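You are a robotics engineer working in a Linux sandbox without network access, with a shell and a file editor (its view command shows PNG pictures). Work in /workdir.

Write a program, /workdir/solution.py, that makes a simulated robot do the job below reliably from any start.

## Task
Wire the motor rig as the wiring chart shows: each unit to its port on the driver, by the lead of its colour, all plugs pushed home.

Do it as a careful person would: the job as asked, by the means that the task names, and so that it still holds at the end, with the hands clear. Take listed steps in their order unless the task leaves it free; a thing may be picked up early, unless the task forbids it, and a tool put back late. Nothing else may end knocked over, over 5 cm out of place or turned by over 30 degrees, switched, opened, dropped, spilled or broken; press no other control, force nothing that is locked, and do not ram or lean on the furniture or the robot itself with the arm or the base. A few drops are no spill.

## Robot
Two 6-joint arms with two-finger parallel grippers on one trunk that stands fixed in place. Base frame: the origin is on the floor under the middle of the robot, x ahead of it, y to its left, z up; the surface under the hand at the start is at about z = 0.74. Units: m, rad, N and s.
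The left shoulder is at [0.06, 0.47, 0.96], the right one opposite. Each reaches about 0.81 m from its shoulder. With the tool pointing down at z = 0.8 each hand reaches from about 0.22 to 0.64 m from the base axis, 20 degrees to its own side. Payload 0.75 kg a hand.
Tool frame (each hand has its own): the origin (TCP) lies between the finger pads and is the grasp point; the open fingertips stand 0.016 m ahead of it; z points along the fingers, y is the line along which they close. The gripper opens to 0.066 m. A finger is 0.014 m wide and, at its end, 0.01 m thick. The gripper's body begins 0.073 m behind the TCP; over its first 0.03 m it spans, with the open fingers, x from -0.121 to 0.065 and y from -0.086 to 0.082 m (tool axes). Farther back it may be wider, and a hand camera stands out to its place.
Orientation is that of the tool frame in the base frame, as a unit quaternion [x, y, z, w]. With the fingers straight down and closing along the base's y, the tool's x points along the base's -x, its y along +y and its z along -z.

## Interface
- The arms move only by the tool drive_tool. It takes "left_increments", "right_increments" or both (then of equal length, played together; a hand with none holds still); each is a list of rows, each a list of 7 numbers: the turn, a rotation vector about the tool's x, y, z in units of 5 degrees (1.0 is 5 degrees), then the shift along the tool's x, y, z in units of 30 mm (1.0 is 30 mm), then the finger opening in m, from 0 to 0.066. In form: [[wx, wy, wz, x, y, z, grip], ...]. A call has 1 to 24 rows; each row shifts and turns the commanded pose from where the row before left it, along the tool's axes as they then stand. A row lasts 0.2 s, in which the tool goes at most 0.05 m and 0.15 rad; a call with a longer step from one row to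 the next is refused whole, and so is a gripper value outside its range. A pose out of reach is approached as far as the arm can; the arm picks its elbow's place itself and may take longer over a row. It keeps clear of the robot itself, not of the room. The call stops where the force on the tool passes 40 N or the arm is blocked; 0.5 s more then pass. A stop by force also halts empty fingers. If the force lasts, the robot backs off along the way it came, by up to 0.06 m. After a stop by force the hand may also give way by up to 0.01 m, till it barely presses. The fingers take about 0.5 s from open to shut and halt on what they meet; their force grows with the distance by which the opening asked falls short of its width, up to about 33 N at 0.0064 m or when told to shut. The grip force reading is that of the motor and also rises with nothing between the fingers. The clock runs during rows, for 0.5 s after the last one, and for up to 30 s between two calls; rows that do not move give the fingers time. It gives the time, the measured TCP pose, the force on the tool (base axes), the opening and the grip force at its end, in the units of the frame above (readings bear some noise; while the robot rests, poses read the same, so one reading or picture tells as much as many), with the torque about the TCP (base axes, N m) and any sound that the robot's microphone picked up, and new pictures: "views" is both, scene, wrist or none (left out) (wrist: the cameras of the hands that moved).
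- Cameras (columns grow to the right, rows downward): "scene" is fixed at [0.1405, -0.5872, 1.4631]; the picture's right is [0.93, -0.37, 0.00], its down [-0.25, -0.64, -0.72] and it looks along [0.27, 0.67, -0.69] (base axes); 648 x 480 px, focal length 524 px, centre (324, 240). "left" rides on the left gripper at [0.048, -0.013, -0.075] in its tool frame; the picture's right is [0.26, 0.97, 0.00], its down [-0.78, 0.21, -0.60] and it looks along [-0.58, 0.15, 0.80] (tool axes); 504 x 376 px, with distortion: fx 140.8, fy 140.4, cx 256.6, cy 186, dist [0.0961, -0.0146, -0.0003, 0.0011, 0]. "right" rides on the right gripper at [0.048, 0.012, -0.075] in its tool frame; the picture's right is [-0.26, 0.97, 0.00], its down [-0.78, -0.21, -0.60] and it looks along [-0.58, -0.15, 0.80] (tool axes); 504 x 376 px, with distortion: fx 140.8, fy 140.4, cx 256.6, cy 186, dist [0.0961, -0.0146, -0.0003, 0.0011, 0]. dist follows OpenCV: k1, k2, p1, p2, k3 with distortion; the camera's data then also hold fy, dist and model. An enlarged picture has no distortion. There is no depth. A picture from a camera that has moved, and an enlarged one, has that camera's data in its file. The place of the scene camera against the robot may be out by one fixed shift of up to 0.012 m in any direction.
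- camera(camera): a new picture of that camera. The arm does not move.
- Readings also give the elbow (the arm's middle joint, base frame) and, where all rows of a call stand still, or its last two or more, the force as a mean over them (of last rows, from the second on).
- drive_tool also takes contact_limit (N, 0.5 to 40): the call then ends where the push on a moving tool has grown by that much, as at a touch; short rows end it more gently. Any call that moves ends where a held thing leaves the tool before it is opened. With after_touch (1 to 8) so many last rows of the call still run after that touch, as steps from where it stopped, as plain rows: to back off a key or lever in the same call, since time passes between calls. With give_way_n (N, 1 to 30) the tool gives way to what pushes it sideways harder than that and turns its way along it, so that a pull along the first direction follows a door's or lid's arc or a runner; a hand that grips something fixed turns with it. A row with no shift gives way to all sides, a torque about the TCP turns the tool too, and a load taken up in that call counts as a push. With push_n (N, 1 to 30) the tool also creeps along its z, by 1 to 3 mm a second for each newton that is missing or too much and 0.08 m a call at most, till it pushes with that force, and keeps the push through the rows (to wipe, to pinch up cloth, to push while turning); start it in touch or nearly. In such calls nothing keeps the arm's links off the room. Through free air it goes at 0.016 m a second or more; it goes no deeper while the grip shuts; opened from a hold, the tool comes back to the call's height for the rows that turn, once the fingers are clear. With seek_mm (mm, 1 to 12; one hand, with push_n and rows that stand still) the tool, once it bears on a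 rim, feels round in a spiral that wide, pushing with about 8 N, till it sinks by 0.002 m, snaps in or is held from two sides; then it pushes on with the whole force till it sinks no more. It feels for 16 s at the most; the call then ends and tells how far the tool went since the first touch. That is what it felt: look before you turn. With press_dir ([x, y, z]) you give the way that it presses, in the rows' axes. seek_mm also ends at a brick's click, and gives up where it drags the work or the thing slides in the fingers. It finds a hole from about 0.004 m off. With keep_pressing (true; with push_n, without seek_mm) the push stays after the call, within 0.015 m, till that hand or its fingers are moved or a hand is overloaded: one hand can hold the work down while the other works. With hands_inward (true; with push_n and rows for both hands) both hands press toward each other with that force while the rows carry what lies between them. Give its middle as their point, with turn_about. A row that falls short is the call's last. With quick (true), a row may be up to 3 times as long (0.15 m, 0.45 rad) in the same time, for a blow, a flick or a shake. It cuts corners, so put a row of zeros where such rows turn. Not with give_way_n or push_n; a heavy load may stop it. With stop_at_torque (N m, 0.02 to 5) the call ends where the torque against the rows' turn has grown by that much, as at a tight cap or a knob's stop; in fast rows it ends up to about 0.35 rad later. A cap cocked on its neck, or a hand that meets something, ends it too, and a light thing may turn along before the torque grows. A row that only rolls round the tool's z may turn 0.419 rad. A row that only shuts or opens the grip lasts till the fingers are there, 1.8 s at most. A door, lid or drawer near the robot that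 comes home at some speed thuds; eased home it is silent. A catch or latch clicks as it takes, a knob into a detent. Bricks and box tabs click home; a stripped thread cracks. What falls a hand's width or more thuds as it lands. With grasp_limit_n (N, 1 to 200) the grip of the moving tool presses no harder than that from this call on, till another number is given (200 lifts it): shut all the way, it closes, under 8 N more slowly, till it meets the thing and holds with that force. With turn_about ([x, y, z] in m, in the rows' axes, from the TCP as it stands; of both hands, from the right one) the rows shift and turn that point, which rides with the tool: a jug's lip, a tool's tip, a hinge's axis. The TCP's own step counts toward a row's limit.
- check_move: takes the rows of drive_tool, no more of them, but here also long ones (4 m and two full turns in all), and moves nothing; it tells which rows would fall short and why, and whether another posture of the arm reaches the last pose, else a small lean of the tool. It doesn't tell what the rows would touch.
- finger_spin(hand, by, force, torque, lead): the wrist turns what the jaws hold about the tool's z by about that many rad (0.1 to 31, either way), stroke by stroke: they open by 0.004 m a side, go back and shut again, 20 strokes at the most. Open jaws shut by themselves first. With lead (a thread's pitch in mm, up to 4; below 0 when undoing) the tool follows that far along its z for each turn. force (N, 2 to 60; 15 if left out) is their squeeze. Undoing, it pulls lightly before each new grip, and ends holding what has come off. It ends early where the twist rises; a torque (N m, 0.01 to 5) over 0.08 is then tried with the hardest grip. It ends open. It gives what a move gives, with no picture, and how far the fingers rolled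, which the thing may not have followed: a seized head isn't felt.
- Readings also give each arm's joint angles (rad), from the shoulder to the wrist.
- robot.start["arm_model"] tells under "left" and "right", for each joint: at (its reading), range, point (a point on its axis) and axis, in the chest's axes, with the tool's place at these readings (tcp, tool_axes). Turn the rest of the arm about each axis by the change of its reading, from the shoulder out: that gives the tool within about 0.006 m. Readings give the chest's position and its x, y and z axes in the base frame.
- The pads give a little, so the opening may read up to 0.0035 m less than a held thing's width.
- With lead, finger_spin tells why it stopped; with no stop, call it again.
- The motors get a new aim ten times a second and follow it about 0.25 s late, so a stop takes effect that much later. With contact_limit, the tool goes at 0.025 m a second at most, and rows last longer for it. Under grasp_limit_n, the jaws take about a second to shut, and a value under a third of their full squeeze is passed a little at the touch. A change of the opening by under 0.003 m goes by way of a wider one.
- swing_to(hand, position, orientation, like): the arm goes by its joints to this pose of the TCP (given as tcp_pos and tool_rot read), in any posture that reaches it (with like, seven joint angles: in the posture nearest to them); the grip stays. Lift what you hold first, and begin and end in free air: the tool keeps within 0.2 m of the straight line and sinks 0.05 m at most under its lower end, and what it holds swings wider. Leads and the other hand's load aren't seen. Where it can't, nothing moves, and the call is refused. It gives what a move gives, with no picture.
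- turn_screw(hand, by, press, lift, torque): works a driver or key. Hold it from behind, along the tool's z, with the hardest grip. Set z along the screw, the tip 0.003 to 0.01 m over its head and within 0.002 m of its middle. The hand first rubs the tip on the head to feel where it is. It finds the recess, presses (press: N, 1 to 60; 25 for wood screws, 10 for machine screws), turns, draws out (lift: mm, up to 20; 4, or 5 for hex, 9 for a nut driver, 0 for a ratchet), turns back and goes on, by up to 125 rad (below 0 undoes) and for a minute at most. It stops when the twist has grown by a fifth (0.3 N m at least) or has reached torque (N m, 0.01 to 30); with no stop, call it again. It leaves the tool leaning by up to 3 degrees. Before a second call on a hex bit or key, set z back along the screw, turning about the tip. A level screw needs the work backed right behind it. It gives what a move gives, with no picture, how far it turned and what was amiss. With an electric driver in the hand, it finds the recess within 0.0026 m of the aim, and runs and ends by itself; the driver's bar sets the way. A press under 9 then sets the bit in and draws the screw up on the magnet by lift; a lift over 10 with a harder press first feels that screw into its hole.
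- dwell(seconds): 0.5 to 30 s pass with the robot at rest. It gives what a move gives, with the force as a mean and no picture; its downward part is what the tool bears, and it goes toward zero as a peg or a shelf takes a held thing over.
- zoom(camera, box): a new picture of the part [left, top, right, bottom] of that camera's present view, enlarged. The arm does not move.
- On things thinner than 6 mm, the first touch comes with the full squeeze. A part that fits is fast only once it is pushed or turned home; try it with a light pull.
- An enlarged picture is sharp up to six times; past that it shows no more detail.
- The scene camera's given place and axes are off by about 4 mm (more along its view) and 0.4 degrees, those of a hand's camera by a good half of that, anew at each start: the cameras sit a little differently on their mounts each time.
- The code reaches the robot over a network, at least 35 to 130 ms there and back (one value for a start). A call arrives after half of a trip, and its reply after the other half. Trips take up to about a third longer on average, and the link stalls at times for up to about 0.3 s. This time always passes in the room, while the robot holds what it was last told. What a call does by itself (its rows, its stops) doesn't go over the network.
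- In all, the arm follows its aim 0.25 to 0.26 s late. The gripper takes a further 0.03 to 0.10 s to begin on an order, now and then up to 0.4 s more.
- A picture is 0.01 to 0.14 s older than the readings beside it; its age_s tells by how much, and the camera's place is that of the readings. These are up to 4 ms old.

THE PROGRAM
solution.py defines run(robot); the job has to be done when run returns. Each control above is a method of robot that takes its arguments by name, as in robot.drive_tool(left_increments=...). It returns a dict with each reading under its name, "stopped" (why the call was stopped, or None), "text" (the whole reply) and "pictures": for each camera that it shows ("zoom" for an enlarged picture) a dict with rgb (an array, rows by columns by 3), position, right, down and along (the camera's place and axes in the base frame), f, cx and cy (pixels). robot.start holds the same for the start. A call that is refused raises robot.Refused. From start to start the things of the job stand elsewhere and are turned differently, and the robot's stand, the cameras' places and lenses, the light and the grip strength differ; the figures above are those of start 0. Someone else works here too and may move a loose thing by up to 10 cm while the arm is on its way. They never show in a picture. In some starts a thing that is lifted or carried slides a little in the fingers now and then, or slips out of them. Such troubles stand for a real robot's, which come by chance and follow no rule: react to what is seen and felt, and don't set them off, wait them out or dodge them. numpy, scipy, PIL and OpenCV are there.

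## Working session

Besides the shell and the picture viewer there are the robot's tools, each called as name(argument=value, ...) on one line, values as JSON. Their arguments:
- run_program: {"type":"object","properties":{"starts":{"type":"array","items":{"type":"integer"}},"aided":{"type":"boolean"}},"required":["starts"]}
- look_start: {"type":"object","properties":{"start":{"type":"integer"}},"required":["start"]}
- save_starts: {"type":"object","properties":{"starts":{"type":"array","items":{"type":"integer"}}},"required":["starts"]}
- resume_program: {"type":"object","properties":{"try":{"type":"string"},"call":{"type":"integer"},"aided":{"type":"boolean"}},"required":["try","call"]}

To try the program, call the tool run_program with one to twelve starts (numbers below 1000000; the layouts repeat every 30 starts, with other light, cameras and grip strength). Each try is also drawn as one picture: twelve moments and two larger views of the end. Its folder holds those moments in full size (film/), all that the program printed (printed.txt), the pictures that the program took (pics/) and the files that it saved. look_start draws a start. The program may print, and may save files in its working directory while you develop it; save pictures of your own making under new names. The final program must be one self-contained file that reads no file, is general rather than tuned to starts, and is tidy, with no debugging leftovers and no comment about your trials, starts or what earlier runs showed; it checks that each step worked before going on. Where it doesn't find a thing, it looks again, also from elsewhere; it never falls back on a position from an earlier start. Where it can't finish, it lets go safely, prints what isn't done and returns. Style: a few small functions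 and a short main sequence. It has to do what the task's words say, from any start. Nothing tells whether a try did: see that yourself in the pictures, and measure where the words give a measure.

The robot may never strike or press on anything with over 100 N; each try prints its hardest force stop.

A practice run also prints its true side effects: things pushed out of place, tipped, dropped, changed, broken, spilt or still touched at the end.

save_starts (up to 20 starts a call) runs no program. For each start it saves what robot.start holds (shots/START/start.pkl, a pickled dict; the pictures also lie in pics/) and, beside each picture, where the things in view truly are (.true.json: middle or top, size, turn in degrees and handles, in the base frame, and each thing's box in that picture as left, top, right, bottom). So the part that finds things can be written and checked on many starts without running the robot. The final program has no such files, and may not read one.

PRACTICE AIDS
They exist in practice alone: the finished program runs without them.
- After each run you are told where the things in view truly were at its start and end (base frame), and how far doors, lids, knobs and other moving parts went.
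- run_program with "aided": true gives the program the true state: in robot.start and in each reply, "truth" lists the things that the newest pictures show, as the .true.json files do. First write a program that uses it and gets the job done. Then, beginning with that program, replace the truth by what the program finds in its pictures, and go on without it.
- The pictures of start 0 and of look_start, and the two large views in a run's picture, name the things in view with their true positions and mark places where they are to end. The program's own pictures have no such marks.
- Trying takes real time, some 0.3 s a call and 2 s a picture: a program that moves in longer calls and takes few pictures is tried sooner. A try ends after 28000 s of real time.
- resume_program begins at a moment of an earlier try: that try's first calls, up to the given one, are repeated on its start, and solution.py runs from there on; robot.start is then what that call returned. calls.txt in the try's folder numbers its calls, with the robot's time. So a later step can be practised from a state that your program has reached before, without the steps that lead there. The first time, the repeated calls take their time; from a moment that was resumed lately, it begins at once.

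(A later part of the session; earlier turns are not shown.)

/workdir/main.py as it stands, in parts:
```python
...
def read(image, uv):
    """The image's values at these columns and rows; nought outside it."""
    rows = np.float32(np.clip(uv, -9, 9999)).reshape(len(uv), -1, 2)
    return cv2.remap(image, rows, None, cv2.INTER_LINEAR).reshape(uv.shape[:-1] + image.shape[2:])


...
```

```bash
cd /workdir && sed -n 830,1200p main.py
```

```text
def gripper_points():
    """Points on the fingers, the rail and both cameras, in the tool's frame."""
    fingers = [lattice((-7 - 17 * k, 0, 7 + 17 * k), [s * y for s in (-1, 1) for y in (11, 18 + 20 * k)], [16 - 70 * k])
               for k in np.linspace(0, 1, 7)]
    rail = [lattice((-26, 0, 26), (-86, -65, -45, 45, 65, 86), [-73]), lattice((-38, 38), (-30, 30), [-73])]
    cameras = [lattice((40, 65), (-27, 27), (-60, -85)), lattice((-121, -100, -80), (-25, 0, 25), (-90, -135))]
    return np.vstack(fingers + rail + cameras)


GRIPPER = gripper_points()


def clearance(P, opening):
    """How far points in the tool's frame lie outside the wedge that the fingers span."""
    x, y, z = np.moveaxis(P, -1, 0)
    k = (0.016 - z) / 0.07
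    return np.max([np.abs(x) - 0.007 - 0.017 * k, np.abs(y) - opening / 2 - 0.01 - 0.017 * k, z - 0.016], axis=0)


def risk(T, wired, opening=AJAR):
    """What speaks against the tool standing at T: infinite where it would strike the rig or a plug in it."""
    x, y, z = carry(T, GRIPPER).T
    top = np.where(x < 0.008, TOP_Z + 0.005, np.where(np.abs(y) < 0.14, 0.088, 0.114))
    if np.any((np.abs(y) < 0.36) & (x > -0.003) & (z < top) | (x > 0.108)):
        return np.inf
    cost = 8 * np.any((y > 0.41) & (z < 0.1))  # the bench to the left of the rig is in other use
    for name in wired:
        gaps = clearance(carry(inv(T), SOCKETS[name] - np.arange(0.004, 0.06, 0.008)[:, None] * X), opening)
        cost += np.inf if min(gaps[:4].min() - 0.009, gaps[4] - 0.005) < 0 else 2 * (gaps[4:].min() < 0.004)
    return cost


def grasp_pose(plug, tilt, yaw):
    """The tool's pose with the fingers' ends either side of a plug, down on the bench."""
    R = leaning(tilt, yaw)
    return pose(R, plug[:3, 3] - R[:, 2] * (0.016 - (PLUG_Z - 0.0005) / np.cos(tilt)))


def holding(grip, place, roll=0.0):
    """The tool's pose that holds a plug (at grip in the tool's frame) level, with its middle at place."""
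    axis = grip[:3, 0]
    R = leaning(np.arctan(axis[2] / -axis[0]), np.pi * (axis[0] > 0))
    R = turn(roll * X) @ turn(np.cross(R @ axis, X)) @ R
    return pose(R, place - R @ grip[:3, 3])


def seat(name):
    """The place of a plug that is home in this socket."""
    return SOCKETS[name] - SHOULDER * X


def roll_for(hand, grip, name):
    """The least roll about the plug with which the hand reaches a socket, or None."""
    if grip[0, 0] < 0 and 13 * DEG < np.arcsin(grip[2, 0]) < 42 * DEG:
        for roll in -hand.side * np.array([0, 6, 12, 18]) * DEG:
            ends = (holding(grip, seat(name) + d, roll) for d in ([0.003, 0, 0], [-0.015, 0, 0.05], [-0.035, 0, 0]))
            if all(hand.posture(T) is not None for T in ends):
                return roll


def opening_for(T, plug):
    return AJAR + 0.024 * abs(T[:3, 1] @ plug[:3, 0])


def grasps(hand, plug, wired, tilts, twists, aside=0):
    """The ways in which a hand can take a plug off the bench: (cost, tool pose, the plug's pose once gripped).
    Twisted fingers turn the plug as they shut; at a twist of 180 degrees they hold it back to front."""
    for tilt, twist in product(tilts, twists):
        T = shifted(grasp_pose(plug, tilt * DEG, heading(plug) + twist * DEG), aside)
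        askew = (twist + 90) % 180 - 90
        cost = risk(T, wired, opening_for(T, plug)) + abs(tilt - 25) / 20 + abs(askew) / 15 + (twist != askew)
        if cost < np.inf and hand.reaches(T):
            yield cost + hand.strain(T), T, gripped(T, plug)


def gripped(T, plug):
    """The pose, in the tool's frame, that a plug takes when the fingers shut on it."""
    place, axis = (inv(T) @ plug)[:3, 3] * [1, 0, 1], unit(T[:3, :3].T @ plug[:3, 0] * [1, 0, 1])
    return pose(np.c_[axis, Y, np.cross(axis, Y)], place)


def inside_loop(span, P):
    """How deep any of these points lies in the loop of a lead that is wired across this span of y."""
    half, across = (span[1] - span[0]) / 2, np.abs(P[..., 1] - sum(span) / 2)
    sag = np.sqrt(max(LEG ** 2 - half ** 2, 0))
    ahead = P[..., 0] + 0.06 + sag
    return np.min([ahead, half + 0.005 - across, ((ahead + 0.015) * half - across * sag) / LEG], axis=0).max()


def hooking(spans, plug, name, margin=0.015):
    """A cost for lifting a plug out of loops to take it to a socket. Its cord, coming up from under a loop,
    hooks that lead, and pulls it the tauter the farther beside the loop the socket is."""
    cost, y, P = 0, SOCKETS[name][1], carry(plug, lattice((0, -25, -50), [0]))
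    for a, b in spans:
        depth = inside_loop((a, b), P)
        cost += np.interp(depth, [-margin, 0.02 - margin, 0.1], [0, 1, 2]) * np.clip(100 * max(a - y, y - b), 0.4, 10)
    return cost


def grip_in_socket(hand, name):
    """A grip and a roll with which the hand reaches a plug in this socket, or None."""
    for tilt in (25, 19, 15):
        grip = gripped(grasp_pose(np.eye(4), tilt * DEG, 0), np.eye(4))
        roll = roll_for(hand, grip, name)
        if roll is not None:
            return grip, roll


# ---------------------------------------------------------------- handling plugs

def in_hand(hand, colour):
    """Measures where the plug sits in the fingers, starting from where it was. No other lead may lie across it."""
    def prior(T):
        held = inv(tool) @ T
        return [(held[1, 3] - hand.held[1, 3]) / 0.002, held[1, 0] / 0.06]

    def hidden(T, P):
        held, P = inv(tool) @ T, carry(inv(tool) @ T, P)
        to_camera = unit(carry(inv(tool), view.T[:3, 3]) - P)
        rays = P + np.arange(0, 0.025, 0.004)[:, None, None] * to_camera - held[1, 3] * Y
        return np.any((clearance(rays, hand.opening) < 0) & (np.abs(rays[..., 1]) > hand.opening / 2), axis=0)

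    if not 0.009 < hand.opening < 0.0122:
        raise Setback(f"the fingers do not hold the {colour} plug alone")
    view = hand.look(carry(hand.tool() @ hand.held, lattice((-32, 34), (-22, 22))))
    tool = hand.tool(view.q)
    T, share = fit_plug(view, tool @ hand.held, colour, prior, 1.5 * lattice(range(-6, 7), (-1, 0, 1), range(-3, 4)),
                        lattice([0], range(-400, 401, 100), (-120, 0, 120)), hidden)
    g = inv(tool) @ T  #D
    log("  in hand", hand.opening, mm(g[:3, 3]), dg(np.arcsin(g[1:3, 0])), round(share, 2))  #D
    DEV.mark(view, T)  #D
    if share < 0.65:
        raise Setback(f"the {colour} plug is not seen in the fingers")
    if view.sample(carry(T, lattice(range(-24, 9, 2), (-3, 0, 3), [3])), others(view.colours, colour)).mean() > 0.07:
        raise Setback(f"another lead lies over the {colour} plug")
    hand.held = inv(tool) @ T


def take(hand, T, squeeze=200):
    """Moves the open hand along its fingers to T and shuts it there, without bearing on the bench."""
    def short():
        return hand.tool()[2, 3] - T[2, 3]

    hand.move(backed(T, 0.026), 0.015)
    hand.move(backed(T, 0.012), 0.008)
    if hand.force[2] < 8:
        hand.move(T, 0.006, touching=True)
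    if 0.0012 < short() < 0.006 and hand.force[2] < 10:
        hand.move(shifted(T, -0.002 * Z), 0.006, touching=True)
    if short() > 0.006:
        raise Setback("something is under the fingers")
    if short() > 0.0008 or hand.force[2] > 4:
        hand.relax()
    hand.fingers(0, squeeze)
    log("  shut", hand.opening, mm(short()), hand.force)  #D


def let_go(hand):
    hand.held = None
    hand.fingers(AJAR)
    hand.move(shifted(hand.tool(), [-0.008, 0, 0.045]), 0.012, rest=2)


def pick(hand, plug, T):
    """Takes a plug off the bench. If the grip is not clean, it goes back where it was."""
    take(hand, T)
    hand.held = gripped(hand.tool(), plug.pose)
    hand.move(backed(T, 0.03), 0.012, rest=2)
    try:
        in_hand(hand, plug.colour)
    except Setback:
        hand.held = None
        hand.move(shifted(T, 0.002 * Z), 0.012, touching=True)
        raise
    hand.move(backed(T, 0.09), 0.02, rest=0)


def pull(hand, T, end):
    """Draws a plug over the bench by its cord. Stops at a tug that could take another plug from its socket."""
    take(hand, T, 4)
    hand.move(shifted(nudge(T, 0.12 * offset(T, end)), 0.016 * Z), 0.01, rest=0)
    hand.move(shifted(end, 0.016 * Z), 0.007, rest=0, contact_limit=8)
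    hand.move(shifted(end, 0.005 * Z), 0.01, touching=True)
    log("  pulled", hand.opening)  #D
    let_go(hand)


def laying(grip, spot):
    """The tool's pose that lays the plug in the fingers down at this spot."""
    tilt = np.arctan(grip[2, 0] / -grip[0, 0])
    kept = np.clip(tilt, -30 * DEG, 36 * DEG)
    R = leaning(kept, heading(spot) + np.pi * (grip[0, 0] > 0))
    T = pose(R, spot[:3, 3] - R @ grip[:3, 3] + (0.001 + 0.02 * abs(np.sin(tilt - kept))) * Z)
    T[2, 3] = max(T[2, 3], 0.001 + 0.016 * np.cos(kept))
    return T


def put_down(hand, T):
    hand.rise(0.09)
    hand.go(shifted(T, 0.07 * Z))
    hand.move(shifted(T, 0.012 * Z), 0.02)
    hand.move(T, 0.006, touching=True)
    let_go(hand)


def look_at_face(hand, name):
    """Corrects the arm's model by the marks on both sides of a socket."""
    for side in (1, -1):
        hand.register(hand.look(SOCKETS[name] + lattice([0], (-32 * side, 115 * side), (-38, 30))), least=1)


def pin_error(hand, name):
    """Where the pin's tip is, from the socket's mouth."""
    return carry(hand.tool() @ hand.held, TIP) - SOCKETS[name]


def line_up(hand, colour, name, roll):
    """Brings the pin to just before the socket, always from behind so that the joints' friction stays the same."""
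    for attempt in range(3):
        for gap in (0.024, 0.016, 0.011, 0.007, 0.0035):
            hand.move(holding(hand.held, seat(name) - (PIN + gap) * X, roll), 0.012)
            if gap == 0.016:
                in_hand(hand, colour)
        log("  lined up", name, mm(pin_error(hand, name)))  #D
        if norm(pin_error(hand, name)[1:]) < 0.0013 + 0.0005 * attempt:
            return
    raise Setback(f"the pin does not come to rest before socket {name}")


def push_home(hand, name, roll):
    """Pushes the plug along its axis, harder by steps, till its shoulder meets the face. Tells if the pin went in."""
    depth = pin_error(hand, name)[0]
    for force in (2, 6, 10, 13, 16, 19, 22):
        deeper = holding(hand.held, seat(name) + min(depth + 0.004 - PIN, 0.002) * X, roll)
        hand.move(deeper, 0.002, touching=True, push=force)
        before, depth = depth, pin_error(hand, name)[0]
        log("  push", force, mm(pin_error(hand, name)), hand.force)  #D
        halted = depth - before < 0.0005 and (depth > PIN - 0.0015 and force > 12 or depth < 0.0025 and force > 9)
        if halted or norm(hand.force) > 29:
            break
    hand.relax()
    return depth > 0.004


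def insert(hand, colour, name):
    """Carries the plug to a socket, pushes it home and lets go."""
    for _ in range(3):
        roll = roll_for(hand, hand.held, name)
        if roll is None:
            break
        hand.go(holding(hand.held, seat(name) + [-0.025, 0, 0.05], roll), 0.005)
        look_at_face(hand, name)
        in_hand(hand, colour)
        line_up(hand, colour, name, roll)
        if push_home(hand, name, roll):
            return let_go(hand)
        hand.move(holding(hand.held, seat(name) - (PIN + 0.015) * X, roll), 0.005, touching=True)
        in_hand(hand, colour)
    raise Setback(f"the {colour} plug does not go into socket {name}")


def standing_out(hand, colour, name):
    """Looks at a socket. Gives how far its plug is from home: infinite if none is seen there."""
    def prior(T):
        return np.r_[(carry(T, SHOULDER * X) - SOCKETS[name])[1:] / 0.0001, T[1:3, 0] / 0.02]

    view = hand.look(seat(name) + lattice((-40, 25), (-30, 30)))
    T, share = fit_plug(view, pose(p=seat(name)), colour, prior, lattice(range(-10, 2), (-1, 0, 1)), lattice([0], [0]))
    hue = view.sample(carry(T, lattice(range(-10, 11, 2), (-3, 0, 3))), view.colours[colour]).mean()
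    log("  seated", colour, name, desc(T), round(share, 2), round(hue, 2))  #D
    DEV.mark(view, T)  #D
    return seat(name)[0] - T[0, 3] if share + 0.5 * hue > 0.8 or hue > 0.7 else np.inf


def take_from_socket(hand, colour, name, out):
    """Grips a plug that stands so far out of its socket. Gives the hand's roll about it."""
    grip, roll = grip_in_socket(hand, name)
    plug = pose(p=seat(name) - out * X)
    take(hand, holding(grip, plug[:3, 3], roll))
    hand.held = gripped(hand.tool(), plug)
    in_hand(hand, colour)
    return roll


def make_sure(hand, colour, name):
    """Looks at a socket from close by, and pushes again on a plug that stands out. Gives what each look showed."""
    outs = []
    for leeway in (0.0002, 0.0008, np.inf):
        look_at_face(hand, name)
        outs.append(standing_out(hand, colour, name))
        if not leeway < outs[-1] < np.inf or not grip_in_socket(hand, name):
            return outs
        with suppress(Setback):
            push_home(hand, name, take_from_socket(hand, colour, name, outs[-1]))
        let_go(hand)


def draw_out(hand, colour, name):
    """Unplugs a lead, lifts all of it off the bench and brings it down again stretched out."""
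    try:
        take_from_socket(hand, colour, name, 0)
        hand.move(shifted(hand.tool(), -0.03 * X), 0.002, touching=True, push=-10)
        if pin_error(hand, name)[0] > -0.005:
            raise Setback(f"the {colour} plug does not come out of socket {name}")
    except Setback:
        let_go(hand)
        raise
    hand.move(shifted(hand.tool(), 0.15 * Z), 0.012, rest=0)
    for y, z in ((0.24, 0.4), (0.04, 0.12)):
        hand.move(pose(leaning(25 * DEG), [-0.15, hand.middle() + y * hand.side, z]), 0.012, rest=2)


# ---------------------------------------------------------------- the job

class Job:
    """What is wanted, what is done and what has been tried."""

    def __init__(self, hands, chart):
        self.hands, self.wanted, self.wired, self.bench = hands, chart, [], Bench()
        self.tried, self.efforts, self.unsure, self.sweeps, self.idle = [], Counter(), [], 0, 0

    def open_sockets(self, colour):
        return [name for name, c in self.wanted.items() if c == colour and name not in self.wired]

    def use(self, hand):
        for other in self.hands:
            if other is not hand:
                other.park()
        hand.rise()

    def nearer(self, y):
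        return self.hands[int(y < self.hands[0].middle())]

    def note(self, view):
        self.bench.note(view, {colour: len(self.open_sockets(colour)) for colour in TINTS}, self.wired)

    def survey(self, hand, y, x, z, tilt):
        """Looks down on the stretch of the bench around y, from as near to it as the hand gets."""
        self.use(hand)
        hand.grip = WIDE
        y = hand.middle() + hand.side * np.clip((y - hand.middle()) * hand.side, -0.04, 0.3)
        poses = [pose(leaning((tilt + more) * DEG), [x, y, z]) for more in (0, -8, 8, -16, 16)]
        hand.go(max(poses, key=hand.reaches), 0.03)
        near, far = lattice([1000 * x - 130 + 2 * tilt], (-140, 140)), lattice([0], (-170, 170), [70])
        view = hand.look(y * Y + np.r_[near, far])
        hand.register(view)
        view.wood = hand.wood = bench_colour(view)
        self.note(view)

    def sweep(self):
        """Looks over the whole bench, each time from other places."""
        for y in np.array([0.28, 0.1, -0.1, -0.28]) + (0, 0.04, -0.04)[self.sweeps % 3]:
            self.survey(self.nearer(y), y, *OUTLOOKS[self.sweeps % 4])
        self.sweeps += 1

    def span(self, colour):
        return sorted(SOCKETS[name][1] for name, c in self.wanted.items() if c == colour)

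    def loops(self):
        """The spans of the leads that are wired at both ends."""
        return [self.span(colour) for colour in TINTS if not self.open_sockets(colour)]

    def traps(self, colour, other):
        """What the loop of one lead will cost each loose plug of another, if these take the sockets that suit them."""
        spans, plugs = [self.span(colour)], self.bench.loose[other]
        return min(([hooking(spans, plug.pose, name, 0.022) for plug, name in zip(plugs, names)]
                    for names in permutations(self.open_sockets(other))), key=sum)

    def turn_costs(self):
        """For each lead, what trapped plugs will cost if it is wired next and the rest in their best order.
```

```bash
cd /workdir && sed -n 1200,1560p main.py
```

```text
        """For each lead, what trapped plugs will cost if it is wired next and the rest in their best order.
        A lead that is half wired comes first."""
        colours = [colour for colour in TINTS if self.open_sockets(colour)]
        harm = {pair: sum(min(cost, 3 + cost / 6) for cost in self.traps(*pair)) for pair in permutations(colours, 2)}
        totals = [(sum(map(harm.get, combinations(order, 2))), order[0]) for order in permutations(colours)]
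        best = {first: total for total, first in sorted(totals, reverse=True)}
        return [(best[colour] if len(self.open_sockets(colour)) == 2 else -10, colour) for colour in colours]

    def has_slack(self, colour, place, length=0):
        """Whether a point of a lead, so far from its free plug, may go to this place."""
        return all(norm(place - SOCKETS[name]) + length < SLACK for name in self.wired if self.wanted[name] == colour)

    def upset(self, plug, name):
        """What speaks against taking a plug to this socket: the loops that it or its twin will hook.
        Besides, a first plug had best go far from its twin, and not across it."""
        loops, place, y = self.loops(), plug.pose[:3, 3], SOCKETS[name][1]
        cost = hooking(loops, plug.pose, name)
        for twin, last in zip(self.bench.twins(plug.colour, place), set(self.open_sockets(plug.colour)) - {name}):
            cost += 1.5 * ((place[1] - twin[1, 3]) * (y - twin[1, 3]) < 0) + max(2 - 10 * abs(y - twin[1, 3]), 0)
            cost += max(hooking(loops, twin, last) - hooking(loops, twin, name), 0) / 2
        return cost

    def direct(self, plug, twists=(0, -20, 20)):
        """The ways to take a plug straight to a socket."""
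        for hand in self.hands:
            for cost, T, grip in grasps(hand, plug.pose, self.wired, (25, 31, 19, 16), twists, self.bench.aside(plug)):
                for name in self.open_sockets(plug.colour):
                    roll = roll_for(hand, grip, name)
                    if roll is not None:
                        more = self.upset(plug, name) + 6 * abs(roll) + hand.strain(holding(grip, seat(name)))
                        yield Way(cost + more, hand, plug, plug.pose, T, name)

    def spot_cost(self, colour, origin, spot):
        """What speaks against moving a plug to this spot. It should stay well on its own side of its twin,
        and one that may have to wait should keep clear of the loops to come."""
        names = self.open_sockets(colour)
        spans = [self.span(other) for other in TINTS if other != colour] if len(names) == 2 else self.loops()
        crowding = np.mean([self.bench.crowding(shifted(spot, d * Y), colour, own=False) for d in (-0.007, 0.007)])
        sides = [carry(inv(twin), np.array([origin, spot[:3, 3]]))[:, 1] for twin in self.bench.twins(colour, origin)]
        across = any(np.sign(before) * after < 0.03 for before, after in sides)
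        return crowding + 5 * across + abs(heading(spot)) + max(hooking(spans, spot, name, 0.035) for name in names)

    def handy(self, colour, spot):
        """Whether a plug that is left at about this spot can be wired from there."""
        margins = (shifted(nudge(spot, np.r_[0, 0, 0, 0, 0, s * 0.25]), 0.01 * X) for s in (1, -1))
        return all(any(self.direct(Plug(colour, 1, T), [0])) for T in margins)

    def free_spot(self, hand, grip, colour, origin):
        """The tool's pose that lays a plug at a clear spot from which a hand can wire it, or None.
        A lead's first plug stays near where it came from, its second goes towards its socket."""
        names = self.open_sockets(colour)
        y = (SOCKETS[names[0]] if len(names) == 1 else origin)[1]
        spots = [pose(turn(yaw * DEG * Z), place) for place in lattice(range(-190, -99, 30), range(-280, 281, 20), [6])
                 for yaw in (0, -25, 25) if self.has_slack(colour, place, 0.03)]
        for spot in sorted(spots, key=lambda spot: self.spot_cost(colour, origin, spot) + 4 * abs(spot[1, 3] - y)):
            T = laying(grip, spot)
            if risk(T, self.wired) == 0 and hand.reaches(T) and self.handy(colour, spot):
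                return T

    def relays(self, plug):
        """The ways to take a plug only to lay it down at a better spot."""
        hook = max(hooking(self.loops(), plug.pose, name) for name in self.open_sockets(plug.colour))
        aside = self.bench.aside(plug)
        for hand in self.hands:
            found = grasps(hand, plug.pose, self.wired, (25, 12, 0), (0, -30, 30, 150, 180, 210), aside)
            for cost, T, grip in sorted(found, key=lambda grasp: grasp[0])[:2]:
                if self.free_spot(hand, grip, plug.colour, plug.pose[:3, 3]) is not None:
                    yield Way(cost + hook, hand, plug, plug.pose, T)

    def pulls(self, plug, cord, again):
        """The ways to draw a plug out by one of these pieces of its cord."""
        def fenced(P):
            return 6 * any(inside_loop(span, P) > -0.01 for span in self.loops())

        def awkward(length, point):
            """Near two plugs that touch, the fingers would take both ends of the cord."""
            both = touching and length < 0.09
            return self.bench.crowding(point, plug.colour, 0.013) + 15 * length + fenced(point[:3, 3]) + 4 * both

        origin = plug.pose[:3, 3]
        touching = any(norm(twin[:3, 3] - origin) < 0.025 for twin in self.bench.twins(plug.colour, origin))
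        holds = [(cost + awkward(length, point), hand, point, T, length)
                 for length, point in cord for hand in self.hands
                 for cost, T, _ in grasps(hand, point, self.wired, (8,), (0, 180))]
        for cost, hand, point, T, length in sorted(holds, key=lambda hold: hold[0] + again(hold[1], hold[3]))[:4]:
            ends = []
            for place in point[:3, 3] * [0, 1, 1] + lattice(range(-250, -129, 20), range(-120, 121, 20)):
                way, (dx, dy, _) = place - point[:3, 3], origin - place
                drawn = way @ point[:3, 0] < 0.3 * norm(way) and np.hypot(dx, dy) > length + 0.035
                if drawn and abs(place[1]) < 0.305 and self.has_slack(plug.colour, place, length - 0.07):
                    end = pose(turn(np.arctan2(dy, dx) * Z), place)
                    spot = end @ pose(p=length * X)
                    # the plug should come clear of the rig and face it, and the lead keep away from the bench's ends
                    excess = np.maximum([spot[0, 3] + 0.09, abs(heading(spot)) - 0.6, abs(place[1]) - 0.26], 0)
                    more = self.spot_cost(plug.colour, origin, spot) / 2 + 8 * norm(way) + excess @ [100, 2, 20]
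                    ends.append((more + fenced(place - np.outer([0, 0.3, 0.6], way)), end @ inv(point) @ T))
            for more, end in sorted(ends, key=lambda end: end[0]):
                if norm(offset(T, end)[3:]) < 1.7 and risk(end, self.wired) == 0 and hand.reaches(end):
                    yield Way(cost + more, hand, plug, point, T, None, end)
                    break

    def kind(self, way):
        """What ways have in common that would only repeat each other."""
        return tuple(self.open_sockets(way.plug.colour)), way.hand.name, way.socket is None, way.end is None

    def ways(self, plug, wiring=True):
        """What can be done to wire a plug, or else just to move it. Each kind of way grows dearer as it is repeated."""
        def again(hand, T):
            """A grip is dearer if it was tried before or lands on another plug, cheaper if the hand is ready for it."""
            gaps = [offset(T, old) for old in self.tried]
            cost = sum(2.5 + 2 * (norm(gap[3:]) < 0.08) for gap in gaps if norm(gap[:3]) < 0.015)
            return cost + 6 * self.bench.strikes(T, plug) - 2 * hand.hovers_over(T)

        crowding, ways = self.bench.crowding(plug.pose, plug.colour) + 10 * max(0.5 - plug.sure, 0), []
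        kinds = [(crowding, self.direct(plug)),
                 (crowding + 3.5, self.relays(plug)),
                 (4, self.pulls(plug, self.bench.trace(plug), again)),
                 (9, self.pulls(plug, self.bench.pieces(plug), again))]
        for least, found in sorted(kinds[not wiring:] if plug.sure else kinds[3:], key=lambda kind: kind[0]):
            if all(way.cost > least + 1 for way in ways):
                for way in found:
                    more = least + again(way.hand, way.grasp) + 0.7 * self.efforts[self.kind(way)]
                    ways.append(way._replace(cost=way.cost + more))
        return ways

    def plugs(self, colour):
        """The loose plugs of a colour. One that many sweeps have not shown is taken to be hidden by the rig's face."""
        if self.bench.loose[colour] or self.idle < 5:
            return self.bench.loose[colour]
        across = np.average(Bench.places[..., 1], weights=self.bench.own[colour] + 1e-9)
        return [Plug(colour, 0, pose(p=[-0.02, across, PLUG_Z]))]

    def choose(self):
        """The colour of the lead to work on next, or None."""
        least, best = np.inf, None
        for base, colour in sorted(self.turn_costs()):
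            if base >= least:
                break
            cost = base + min((way.cost for plug in self.plugs(colour) for way in self.ways(plug)), default=np.inf)
            if cost < least:
                least, best = cost, colour
        DEV.choose(self, best)  #D
        return best

    def clearings(self, colour):
        """The ways worth taking to move other plugs from where the loop of this lead would trap them."""
        for other in TINTS:
            if other != colour and len(self.open_sockets(colour)) == 2:
                for plug, harm in zip(self.bench.loose[other], self.traps(colour, other)):
                    if harm > 2.5 and plug.sure > 0.5:
                        yield from (way for way in self.ways(plug, False) if way.cost < harm + 4)

    def plan(self, colour):
        """The next thing to do towards wiring this lead, or None."""
        ways = list(self.clearings(colour)) or [way for plug in self.plugs(colour) for way in self.ways(plug)]
        DEV.plan(self, min(ways, key=lambda way: way.cost, default=None), colour)  #D
        return min(ways, key=lambda way: way.cost, default=None)

    def approach(self, way, colour):
        """Goes to look from close by, till the best way is the one that the hand is ready for. Gives that way."""
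        for _ in range(3):
            self.use(way.hand)
            way.hand.grip = opening_for(way.grasp, way.grip_at)
            way.hand.move(backed(way.grasp, 0.085), rest=0)
            way.hand.go(backed(way.grasp, HOVER))
            self.note(way.hand.look(carry(way.grip_at, lattice((-80, 50), (-55, 55)))))
            old, way = way, self.plan(colour)
            if not way or way.hand.hovers_over(way.grasp):
                break
        self.tried.append((way or old).grasp)
        if not way or not way.hand.hovers_over(way.grasp):
            raise Setback(f"the {old.plug.colour} plug is not to be had where it was seen")
        way.hand.grip = opening_for(way.grasp, way.grip_at)
        return way

    def carry_out(self, way):
        hand, colour, self.idle = way.hand, way.plug.colour, 0
        self.efforts[self.kind(way)] += 1
        if way.end is not None:
            return pull(hand, way.grasp, way.end)
        pick(hand, way.plug, way.grasp)
        self.bench.loose[colour] = [plug for plug in self.bench.loose[colour] if plug is not way.plug]
        if way.socket:
            self.unsure = [way.socket]
            insert(hand, colour, way.socket)
            if make_sure(hand, colour, way.socket)[-1] < np.inf:
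                self.wired, self.unsure = self.wired + [way.socket], []

    def empty(self, hand, colour, origin):
        """Lays down what the hand holds, at a clear spot if it reaches one."""
        with suppress(Setback):
            if hand.held is not None and hand.opening > 0.002:
                T = self.free_spot(hand, hand.held, colour, origin)
                log("  lay aside", None if T is None else desc(T @ hand.held))  #D
                if T is not None:
                    put_down(hand, T)
        if hand.grip == 0:
            let_go(hand)

    def step(self):
        """Wires one plug, or brings it to where it can be wired from. Searches if there is none to be had."""
        colour = self.choose()
        stuck = [name for name in self.wired if self.open_sockets(self.wanted[name]) and self.stuck(self.wanted[name])]
        if stuck:
            self.start_over(stuck[0])
        elif colour:
            self.handle(self.plan(colour), colour)
        else:
            self.idle += 1
            if self.idle % 4 == 2:
                self.inspect(SOCKETS)
            self.sweep()

    def handle(self, way, colour):
        """Tries a way towards wiring this lead, and looks at what has come of it."""
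        try:
            way = self.approach(way, colour)
            self.carry_out(way)
        except Setback as setback:
            log("SETBACK", setback)  #D
            print("Setback:", setback)
        colour = way.plug.colour
        self.empty(way.hand, colour, way.plug.pose[:3, 3])
        left_at = way.hand.tool()[:2, 3]
        self.inspect(self.unsure + self.wired * any(hand.heard_pop for hand in self.hands))
        places = [plug.pose[1, 3] for plug in self.bench.loose[colour]] + [left_at[1]] * (way.socket not in self.wired)
        for outlook in OUTLOOKS[:1 + (left_at[0] < -0.21)]:
            self.survey(way.hand, np.mean(places or [(way.grasp[1, 3] + left_at[1]) / 2]), *outlook)
        if len(self.bench.loose[colour]) < len(self.open_sockets(colour)):
            self.sweep()

    def stuck(self, colour):
        """Whether the second plug of a lead has long been searched for, or worked on, in vain."""
        efforts = sum(n for kind, n in self.efforts.items() if kind[0] == tuple(self.open_sockets(colour)))
        return self.idle > 4 or efforts > 8

    def start_over(self, name):
        """Draws a lead's other plug from where it is caught or hidden, by the plug in this socket."""
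        log("START OVER", name)  #D
        self.idle, self.efforts, self.unsure = 0, Counter(), [name]
        hand = self.visit(name)
        look_at_face(hand, name)
        self.wired.remove(name)
        with suppress(Setback):
            draw_out(hand, self.wanted[name], name)
        self.empty(hand, self.wanted[name], hand.tool()[:3, 3])
        self.inspect(self.wired + [name])
        self.sweep()

    def visit(self, name):
        """Brings a hand before a socket, ready to grip the plug in it. Gives that hand."""
        for hand in [self.nearer(SOCKETS[name][1])] + self.hands:
            if grip_in_socket(hand, name):
                grip, roll = grip_in_socket(hand, name)
                self.use(hand)
                hand.grip = AJAR
                hand.go(holding(grip, seat(name) + [-0.012, 0, 0.05], roll))
                return hand
        raise Setback(f"socket {name} is out of reach")

    def inspect(self, names):
        """Looks at these sockets from close by and pushes on any plug that stands out. Gives the most that one did."""
        worst = 0
        for name in [name for name in SOCKETS if name in names]:
            outs = make_sure(self.visit(name), self.wanted[name], name)
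            self.wired = [other for other in self.wired if other != name] + [name] * bool(outs[-1] < np.inf)
            worst = max(worst, *outs)
        self.unsure = []
        for hand in self.hands:
            hand.heard_pop = False
        return worst

    def unwired(self):
        return [name for name in self.wanted if name not in self.wired]

    def work(self):
        """Goes on till an inspection finds every plug home, or nothing more can be done. Tells which it was."""
        for _ in range(90):
            DEV.checkpoint(self)  #D
            try:
                if self.unwired():
                    self.step()
                elif self.inspect(SOCKETS) < (0.0012 if self.idle else 0.0005):
                    return True
                elif not self.unwired():
                    self.idle += 1
            except Setback as setback:
                log("SETBACK outer", setback)  #D
                print("Setback:", setback)
            if self.idle > 10:
                break
        return False


def find_rig(hand):
    """Finds the rig by the word on the driver, then settles the arm's model from nearer."""
    for tilt, x, y, z in ((45, 0.35, 0.08, 0.98), (35, 0.36, 0.03, 1.0), (50, 0.38, 0.15, 0.95), (30, 0.32, 0.1, 1.04)):
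        hand.go(inv(hand.rig()) @ pose(leaning(tilt * DEG), [x, y * hand.side, z]), 0.02)
        view = hand.look(lattice((-110, 110), (-270, 350), [40]))
        found, guess = find_driver(view), hand.fix.copy()
        ray = carry(found, DRIVER_WORD) - view.T[:3, 3]
        hand.fix[12:14] += (view.T[:3, 3] + ray * (TOP_Z - view.T[2, 3]) / ray[2] - DRIVER_WORD)[:2]
        view.T = inv(found) @ view.T
        if hand.register(view, (0.012, 0.012, 0.005, 0.002), 5):
            break
        hand.fix = guess
    else:
        raise Setback(f"the {hand.name} camera does not find the rig")
    for tilt, x, y, z in ((45, -0.12, 0.07, 0.16), (25, -0.07, 0.12, 0.13)):
        y = hand.middle() + y * hand.side
        hand.go(pose(leaning(tilt * DEG), [x, y, z]))
        for side in (1, -1):
            hand.register(hand.look(y * Y + lattice([0], (-30 * side, 170 * side), (0, 80))))
    log("rig", hand.name, hand.fix[12:].round(4), dg(hand.fix[:6]), mm(hand.fix[6:9]), dg(hand.fix[9:12]))  #D
    hand.park()


def read_chart(hands):
    """The lead's colour that the wiring chart gives for each socket."""
    names = [name for name in SOCKETS if not name.isdigit()]
    for (x, z), hand in product(((-0.15, 0.39), (-0.1, 0.41), (-0.14, 0.33)), hands):
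        hand.go(pose(leaning(60 * DEG), [x, hand.middle() + 0.06 * hand.side, z]), 0.02)
        view = hand.look(lattice([118], (-220, 220), (110, 340)))
        hand.park()
        units, colours, ports = (read_column(view, *column) for column in (
            (names, 136, 150, 17), (list(TINTS), -17, 120, 14), ("123456", -148, 48, 23)))
        if units and colours and ports:
            return dict(zip(units + ports, colours + colours))
    raise Setback("the chart cannot be read")


def prepare(hands):
    """Finds the rig with both hands, reads the chart and looks over the bench."""
    for hand in hands:
        hand.park()
    for hand in hands:
        find_rig(hand)
    job = Job(hands, read_chart(hands))
    job.sweep()
    return job


def run(robot):
    robot = DEV.begin(robot)  #D
    hands = [Hand(robot, "left"), Hand(robot, "right")] if robot.start["time_s"] < 1 else []  #D
    #F hands = [Hand(robot, "left"), Hand(robot, "right")]
    try:
        job = DEV.resume(robot) or prepare(hands)  #D
        hands = job.hands  #D
        #F job = prepare(hands)
        if job.work():
            print("All twelve plugs are home.")
        else:
            print("Not done: the last check has not passed. Sockets without their plug:", job.unwired())
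    except Setback as setback:
        print("Not done, nothing is wired:", setback)
    for hand in hands:
        with suppress(Setback):
            hand.park()
run = DEV.wrap(run)  #D
```

```bash
cd /workdir && ls -d */ | head -30; cat sm.py; ls runs 2>/dev/null | tail -30; cat tg.py
```

```text
__pycache__/
pics/
runs/
shots/
start0/
v/
import sys,glob,re
for d in sorted(glob.glob(f'/workdir/runs/{sys.argv[1]}*'),key=lambda d:int(d.split('start')[-1])):
    try: L=open(d+'/log.txt').read().split('\n')
    except OSError: print(d,'no log');continue
    rigs=[l for l in L if l.startswith('rig') and '[' in l]
    print('#####',d.split('/')[-1],[l[7:] for l in L if l.startswith('== end')],rigs[0][10:24] if rigs else '','wired',len([l for l in L if l.startswith('== call')][-1].split('wired')[1].split()) if any(l.startswith('== call') for l in L) else 0)
    line='';n='';plan=''
    def flush():
        if line and (len(sys.argv)>2 or re.search('!|pull|relay|none',line)): print(line)
    for l in L:
        if l.startswith('== call'): flush();line=l.split()[2];plan=''
        if l.startswith('PLAN'): line+=l[4:];plan=l
        elif l.startswith('RE '):
            same=l.split()[-1][:5]==plan.split()[-1][:5] and l.split()[2:3]==plan.split()[2:3]
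            line=(line[:line.rindex(plan[plan.index(' '):])] if same else line+' |')+l[2:];plan=l
        elif l.startswith('  lined'):
            e=eval(re.search(r'\[.*?\]',l)[0]);line+=' L'+('%s,%s'%tuple(e[1:]) if max(map(abs,e[1:]))>1.5 else '')
        elif l.startswith('  seated'):
            x=float(re.search(r'\[(.*?),',l)[1]);w=l.split();bad=x<-14.7 or float(w[-2])+0.5*float(w[-1])<0.9
            line+=f" !S{w[2]}:{x}/{w[-2]}/{w[-1]}" if bad else 'S'
        elif l.startswith('START OVER'): line+=' !'+l
        elif l.startswith('SETBACK'): line+=' !'+l[8:]
        elif l.startswith('STOPPED'): line+=' !'+l[8:].split('):')[-1][:45]
        elif l.startswith('SHORT'): line+=' !'+l[:90]
        elif l.startswith('  pulled'): line+=' o'+l.split()[1]
        elif 'heard: pop' in l or 'thud' in l: line+=' !'+l.split()[-1]
        elif l.startswith('  lay aside'): line+=' lay'+l[11:50].split(' pitch')[0]
        elif l.startswith('Traceback'): line+=' !CRASH'
    flush()
023_start84
023_start87
023_start88
023_start89
025_start71
026_start131
027_start150
027_start151
027_start152
027_start153
027_start154
027_start155
027_start156
027_start157
027_start158
027_start159
027_start160
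027_start161
028_start162
028_start163
028_start165
028_start166
028_start169
028_start170
028_start172
028_start175
028_start176
028_start182
028_start188
028_start191
import sys,glob,os,cv2,json,numpy as np
# last close picture of sockets 6 and LAMP (green plugs) in each run
ims=[]
for d in sorted(glob.glob(f'runs/{sys.argv[1]}_*')):
    F=sorted(glob.glob(d+'/pics/*_zoom.png'),key=lambda f:int(os.path.basename(f).split('_')[0]))
    J=[json.load(open(f[:-3]+'json')) for f in F[-40:]];F=F[-40:]
    y=np.array([j['position'][1] for j in J])
    for dy in (0.21,0):
        k=np.nonzero(np.abs(y-y[-1]-dy)<0.019)[0][-1]
        im=cv2.imread(F[k]);im=np.ascontiguousarray(np.uint8(255*(im/255)**0.7)[::-1,::-1]);im=cv2.resize(im,(252,188),interpolation=cv2.INTER_AREA)
        cv2.putText(im,d.split('start')[-1]+(' 6' if dy else ' LAMP'),(3,13),0,0.5,(255,255,0),1,cv2.LINE_AA);ims.append(im)
ims+=[ims[0]*0]*(-len(ims)%6)
cv2.imwrite('v/a.png',np.vstack([np.hstack(ims[i:i+6]) for i in range(0,len(ims),6)]))
```

```bash
cd /workdir && python3 - <<'E'
import glob,re,numpy as np
rows=[]
for d in sorted(glob.glob('runs/02[0138]_*')):
    try: L=open(d+'/log.txt').read().split('\n')
    except: continue
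    last=None
    for i,l in enumerate(L):
        if l.startswith('  in hand'):
            m=re.findall(r'\[(.*?)\]',l); 
            last=(eval(m[0]),eval(m[1]))
        if l.startswith('  lined up') and last:
            rows.append((d,last[0],last[1]))
p=np.array([r[2][1] for r in rows]);z=np.array([r[1][2] for r in rows])
print(len(p),np.percentile(p,[0,0.5,1,2,5,50,95,99,100]),np.percentile(z,[0,1,5,50,95,99,100]))
for r in rows:
    if not 13<r[2][1]<42: print(r)
E
python3 sm.py 028_start165 all | cut -c1-220; python3 tg.py 028
```

```text
592 [13.4   14.982 15.5   16.146 17.7   24.4   30.945 32.309 40.1  ] [ 7.7    8.691  9.5   11.7   14.7   17.109 18.3  ]
##### 028_start165 ['call 1063 real 2583 cpu 438 MB 200']  0.4731 -0.028 wired 12
32 -0.7 l red (-93,192,19) s0.98 c0.9 t25 -> BATTERY LS
68 -2.0 l red (-77,151,-38) s0.98 c0.0 t25 -> 1 LS
104 -1.6 r green (-98,-160,-6) s0.96 c0.0 t19 -> LAMP LS
138 -1.7 r green (-64,-104,35) s0.97 c0.0 t19 -> 6 LS
175 1.5 r yellow<w (-111,-78,78) s0.90 c0.0 t25 -> relay(-112,-82,78) lay [-130.0, 0.0, 7.0] yaw -0.5
195 -0.5 r white (-108,25,-10) s0.97 c0.1 t25 -> GRIP LS
228 -2.0 r white (-128,43,74) s0.93 c0.0 t25 -> 4 LS
262 0.4 l blue (-190,242,-24) s0.83 c1.7 t16 -> 2 LS
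299 -1.8 l blue (-151,281,77) s0.96 c0.1 t25 -> ELBOW LS
333 5.3 r orange (-209,-270,4) s0.92 c2.8 t25 -> relay(-205,-269,-176) lay [-160.0, -280.0, 7.0] yaw -25.2
355 2.3 r orange (-162,-277,4) s0.96 c0.7 t19 -> 5 LS
391 3.6 r orange (-180,-203,-100) s0.95 c5.6 t25 -> WRIST LS
427 11.6 r yellow (-136,-21,64) s0.59 c5.6 t19 -> 3 !something is under the fingers
436 16.0 r yellow (-134,-17,65) s0.59 c5.7 t8 -> pull(-148,-56,-88)(-209,-57,-151) o0.0039
456 12.0 l yellow (-169,-51,16) s0.46 c5.4 t19 -> BASE !something is under the fingers
466 13.4 r yellow (-170,-55,9) s0.56 c6.1 t8 -> pull(-211,-65,165)(-209,15,119) | 3.8 r yellow (-201,-67,-177) s0.30 c0.0 t16 -> 3 !thud ! the force on the tool passed its limit at 40 !the right arm was stopped
480 11.4 l yellow (-169,-58,-3) s0.69 c6.1 t25 -> 3 | 12.6 l yellow (-175,-74,-24) s0.46 c5.4 t25 -> BASE LS
517 18.9 r yellow (-127,-89,-162) s0.88 c2.7 H14 t8 -> pull(-68,18,77)(-130,98,91) | 19.1 r yellow (-127,-89,-162) s0.86 c2.7 H14 t25 -> 3 | 13.0 r yellow (-129,-93,-140) s0.41 c15.5 H13 t8 -> pull(-114,-47,-108)(-171,13
534 18.4 r yellow (-127,-88,-159) s0.87 c2.5 H13 t25 -> 3 | 11.2 r yellow (-85,62,-99) s0.30 c3.5 H14 t8 -> pull(-84,41,84)(-171,42,13) !the yellow plug is not to be had where it was seen
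552 19.2 r yellow (-128,-90,-165) s0.83 c2.7 H14 t16 -> 3 | 21.2 l yellow (-126,-91,-150) s0.73 c14.5 H13 t8 -> pull(-100,47,-96)(-150,127,-84) | 19.7 r yellow (-126,-91,-150) s0.71 c14.5 H13 t8 -> pull(-102,-29,-96)(-17
570 16.7 r yellow (-128,-88,-153) s0.90 c1.9 H13 t8 -> pull(-129,-89,24)(-149,-49,119) ! the force on the tool changed by as much as  !the right arm was stopped
584 1.6 r yellow (-137,-69,-146) s0.95 c0.5 H3 t25 -> 3 !the right hand did not get there lay [-100.0, 40.0, 7.0] yaw 0.3 !thud ! the held thing left the tool; the commanded  !S3:-16.7/0.34/0
621 21.9 l yellow (-59,-36,148) s0.56 c0.8 H14 t25 -> relay(-62,-34,-32) | 10.5 r yellow (-49,-41,-18) s0.44 c3.7 H5 t31 -> 3 !something is under the fingers
636 14.3 r yellow (-44,-29,-6) s0.57 c4.4 H4 t31 -> 3 !something is under the fingers
645 14.4 l yellow (-41,-26,-3) s0.42 c3.0 H4 t31 -> 3 !something is under the fingers
655 17.2 l yellow (-41,-26,-8) s0.48 c3.4 H4 t31 -> 3 | 23.3 r yellow (-39,-26,-2) s0.40 c4.6 H4 t31 -> 3 | none !the yellow plug is not to be had where it was seen
667 28.1 r yellow (-39,-25,-2) s0.47 c5.7 H4 t31 -> 3 | none !the yellow plug is not to be had where it was seen
674 none
684 noneSSSSSS !S3:-17.0/0.46/0 !S4:-15.8/0.67/1SSSSSS
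772 none
782 none
792 none
802 none !START OVER BASE !pop lay [-160.0, 40.0, 7.0] yaw -0.3S !SBASE:-16.7/0.58/0SSSSSSSSSS
889 0.5 r yellow (-159,33,24) s0.55 c0.0 t16 -> 3 | -1.3 l yellow (-188,221,-143) s0.77 c0.6 t25 -> BASE LS
931 11.1 l yellow (-134,57,-102) s0.90 c7.5 H5 t25 -> 3 !the yellow plug does not go into socket 3 lay [-130.0, 100.0, 10.8] yaw -1.0 !S3:-17.2/0.47/0
960 4.1 r yellow (-123,96,-7) s0.63 c0.6 H4 t25 -> 3 LS
995SSSSSSSSSSSSS
```

View /workdir/v/a.png

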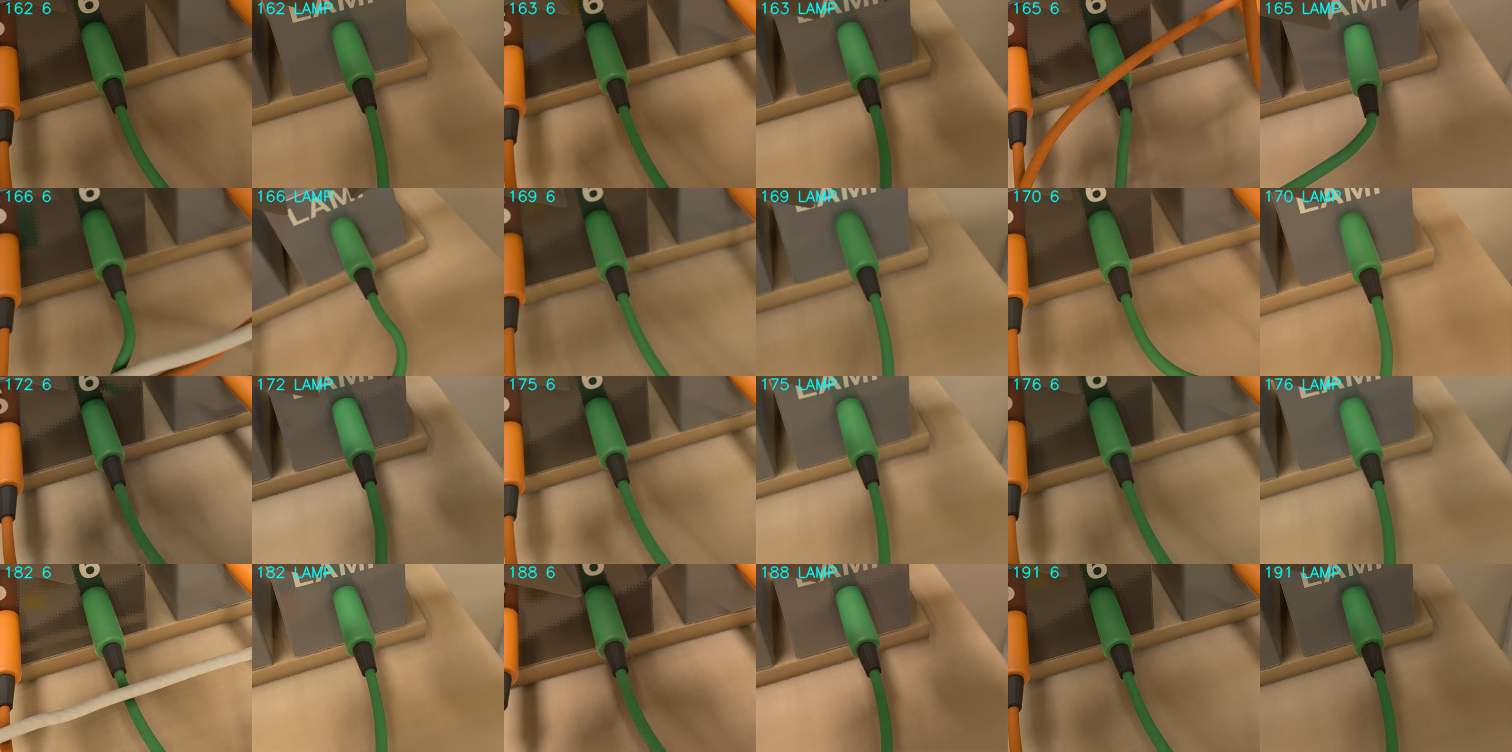

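```bash
cd /workdir && awk '/^== call 466/,/^== call 480/' runs/028_start165/log.txt | grep -v "spot" | cut -c1-200 | head -50; echo; awk '/^== call 299/,/STOPPED/' runs/028_start162/log.txt | grep -v "spot" | cut -c1-200 | tail -22
```

```text
== call 466 t 779.1 real 1375 cpu 245 wired BATTERY 1 LAMP 6 GRIP 4 2 ELBOW 5 WRIST
  known y(-170,-55,9|0.56) y(-173,-69,-8|0.49)
  turns y0.0
PLAN 13.4 r yellow (-170,-55,9) s0.56 c6.1 t8 -> pull(-211,-65,165)(-209,15,119)
    move l [19.4, 378.9, 86.7] to [-160.0, 370.0, 270.0] left [1.8, -1.4, -1.4] [1.1, 0.2, -0.2] F [4.1, -3.4, 1.1]
    move r [-39.1, 245.5, -170.8] to [-199.6, -67.7, 100.5] left [-0.5, 1.4, 2.5] [0.3, 0.1, 0.5] F [-2.1, -4.5, 0.5]
    move r [-3.6, 2.3, -20.3] to [-202.7, -66.8, 77.7] left [-0.2, 0.5, 1.7] [-0.2, 0.2, 0.2] F [1.2, 1.2, 1.7]
    look 470 approach 385
RE 3.8 r yellow (-201,-67,-177) s0.30 c0.0 t16 -> 3
    move r [11.7, 1.1, -30.0] to [-190.9, -66.2, 46.0] left [0.5, 0.6, 0.9] [0.3, -0.1, 0.1] F [-3.6, -4.6, 1.3]
    move r [-3.4, 0.4, -12.6] to [-194.7, -66.4, 32.6] left [-0.3, 0.1, 0.0] [0.0, -0.1, 0.2] F [0.1, 1.0, 1.7]
    move r [-3.6, -0.1, -11.5] to [-198.0, -66.6, 21.0] left [-0.2, -0.4, 0.5] [0.0, 0.3, -0.1] F [1.1, 1.0, 1.2]
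    TEXT heard: thud
STOPPED stopped in row 2 (right hand): the force on the tool passed its limit at 40 N (the readings are from after the stop); the commanded pose is now the measured one [1.2, 1.9, 2.1]
SETBACK the right arm was stopped
    move r [-8.0, 0.0, 45.0] to [-205.9, -66.5, 65.0] left [1.4, -0.9, 0.7] [-0.1, 0.5, -0.2] F [4.0, 4.8, -1.8]
    move r [0.0, 0.0, 55.8] to [-207.3, -65.6, 120.0] left [-0.1, 0.1, 1.4] [0.2, 0.2, 0.1] F [-0.3, -0.3, -2.2]
    move r [27.1, 2.1, 71.4] to [-180.0, -63.6, 190.0] left [0.8, -0.8, -0.4] [-0.1, -0.2, -0.3] F [2.5, 4.1, -0.7]
    look 480 survey 273
    register 5 [0, 5, 1] 7.5 moved [-0.1, -0.1, 0.1] [0.0, 0.0, -0.1] chi 0.4
== call 480 t 823.9 real 1435 cpu 262 wired BATTERY 1 LAMP 6 GRIP 4 2 ELBOW 5 WRIST

    look 302 approach 334
RE 3.3 l red (-118,163,-20) s0.96 c2.6 H3 t25 -> BATTERY
    move l [14.4, -7.8, -34.2] to [-132.0, 168.5, 38.3] left [0.7, 0.2, 0.9] [-0.2, 0.1, 0.1] F [-3.1, 2.0, 1.3]
    move l [6.2, -1.9, -11.8] to [-126.5, 166.4, 25.6] left [0.1, -0.2, 0.1] [0.1, -0.4, -0.1] F [-3.4, 2.9, 2.0]
    move l [4.9, -1.9, -10.8] to [-121.7, 164.6, 14.7] left [-0.7, 2.6, -5.5] [0.2, -0.0, 0.1] F [-7.0, 6.7, 12.3]
  shut 0.0111 6.5 [-0.8, 0.4, 1.7]
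    move l [-13.2, 7.1, 20.7] to [-133.6, 169.1, 41.9] left [0.4, -0.1, 1.2] [-0.0, -0.2, 0.1] F [2.7, -4.1, -3.4]
    look 309 in_hand 707
  in hand 0.0111 [4.5, 0.7, 15.2] [-0.4, 24.0] 0.98
    move l [-23.4, 8.7, 55.5] to [-157.4, 177.9, 96.3] left [-0.0, 0.7, -1.6] [0.2, -0.0, -0.0] F [4.1, -3.4, -3.0]
    move l [116.3, 132.0, 11.8] to [-41.1, 309.3, 109.7] left [1.7, 1.6, 1.7] [0.3, -0.5, -0.2] F [-3.7, 1.7, 0.5]
    look 312 look_at_face 563
    register 0 [0, 0, 1] 6.3 moved [0.0, 0.0, 0.0] [0.0, 0.0, 0.0] chi 0
    look 313 look_at_face 461
    register 2 [1, 1, 3] 6.3 moved [-0.3, -0.1, -0.2] [0.0, 0.0, -0.0] chi 0.3
    look 314 in_hand 699
  in hand 0.0102 [2.0, 0.6, 24.5] [-0.4, -30.5] 0.98
    move l [9.1, 1.9, -43.7] to [-33.9, 309.5, 64.1] left [0.9, 0.5, 0.5] [0.1, -0.1, 0.1] F [-7.0, 2.4, 2.0]
    move l [8.9, 0.5, 0.5] to [-25.9, 309.5, 64.1] left [4.3, 0.5, -0.0] [0.0, -0.9, 0.3] F [-17.0, 4.1, 2.8]
    look 317 in_hand 551
  in hand 0.0103 [2.2, 0.5, 24.3] [-0.6, -31.9] 0.96
STOPPED stopped in row 3 (left hand): the force on the tool passed its limit at 40 N (the readings are from after the stop); the commanded pose is now the measured one [5.5, -1.8, 6.3]
```

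```bash
cd /workdir && python3 tv.py 028_start165 "425<n<482" 4 0.75; cat tv.py
```

```text
import sys,pickle,cv2,numpy as np,glob,os
sys.path.insert(0,'/workdir')
import main
def rd(r): return r if '/' in r else sorted(glob.glob(f'/workdir/runs/{r}*'))[-1]
def load(run,want=None):
    run=rd(run);V={}
    D=pickle.load(open(run+'/views.pkl','rb'))
    F=sorted(glob.glob(run+'/pics/*_zoom.png'),key=lambda f:int(os.path.basename(f).split('_')[0]))[-len(D):]
    for d,f in zip(D,F):
        if want is not None and not want(d): continue
        class H:
            wood=d['wood'];opening=d.get('opening',0.066 if d['n']<30 else 0.0105 if d['tag']=='in_hand' else 0.021)
            eye=lambda q:d['T'];tool=lambda q:d['toolT']
        v=main.View(dict(rgb=cv2.imread(f)[...,::-1].copy(),f=d['f'],cx=d['centre'][0]+.5,cy=d['centre'][1]+.5),H,d['q'])
        v.__dict__.update(d);V[d['n']]=v
    return V
def sheet(ims,cols=3,name='a',scale=1):
    ims=[cv2.resize(i,(int(504*scale),int(376*scale)),interpolation=cv2.INTER_AREA) for i in ims]
    ims+=[np.zeros_like(ims[0])]*(-len(ims)%cols)
    cv2.imwrite(f'/workdir/v/{name}.png',np.vstack([np.hstack(ims[i:i+cols]) for i in range(0,len(ims),cols)])[...,::-1])
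def show(v,marks=True):
    im=np.uint8(255*(v.rgb/255)**0.8)
    for T in v.marks if marks else []:
        for prof in(main.BODY,main.RELIEF): cv2.polylines(im,[np.int32(main.outline(v,T,prof,10)[2]*16)],True,(0,255,0),1,cv2.LINE_AA,4)
    im=np.ascontiguousarray(im[::-1,::-1])
    cv2.putText(im,f'{v.n} {v.hand} {v.tag} {v.time}',(3,18),0,0.6,(0,255,255),2);return im
if __name__=='__main__':
    V=load(sys.argv[1],lambda d:eval(sys.argv[2],{},d))
    sheet([show(v) for v in V.values()][:36],int(sys.argv[3]) if len(sys.argv)>3 else 3,scale=float(sys.argv[4]) if len(sys.argv)>4 else 1)
```

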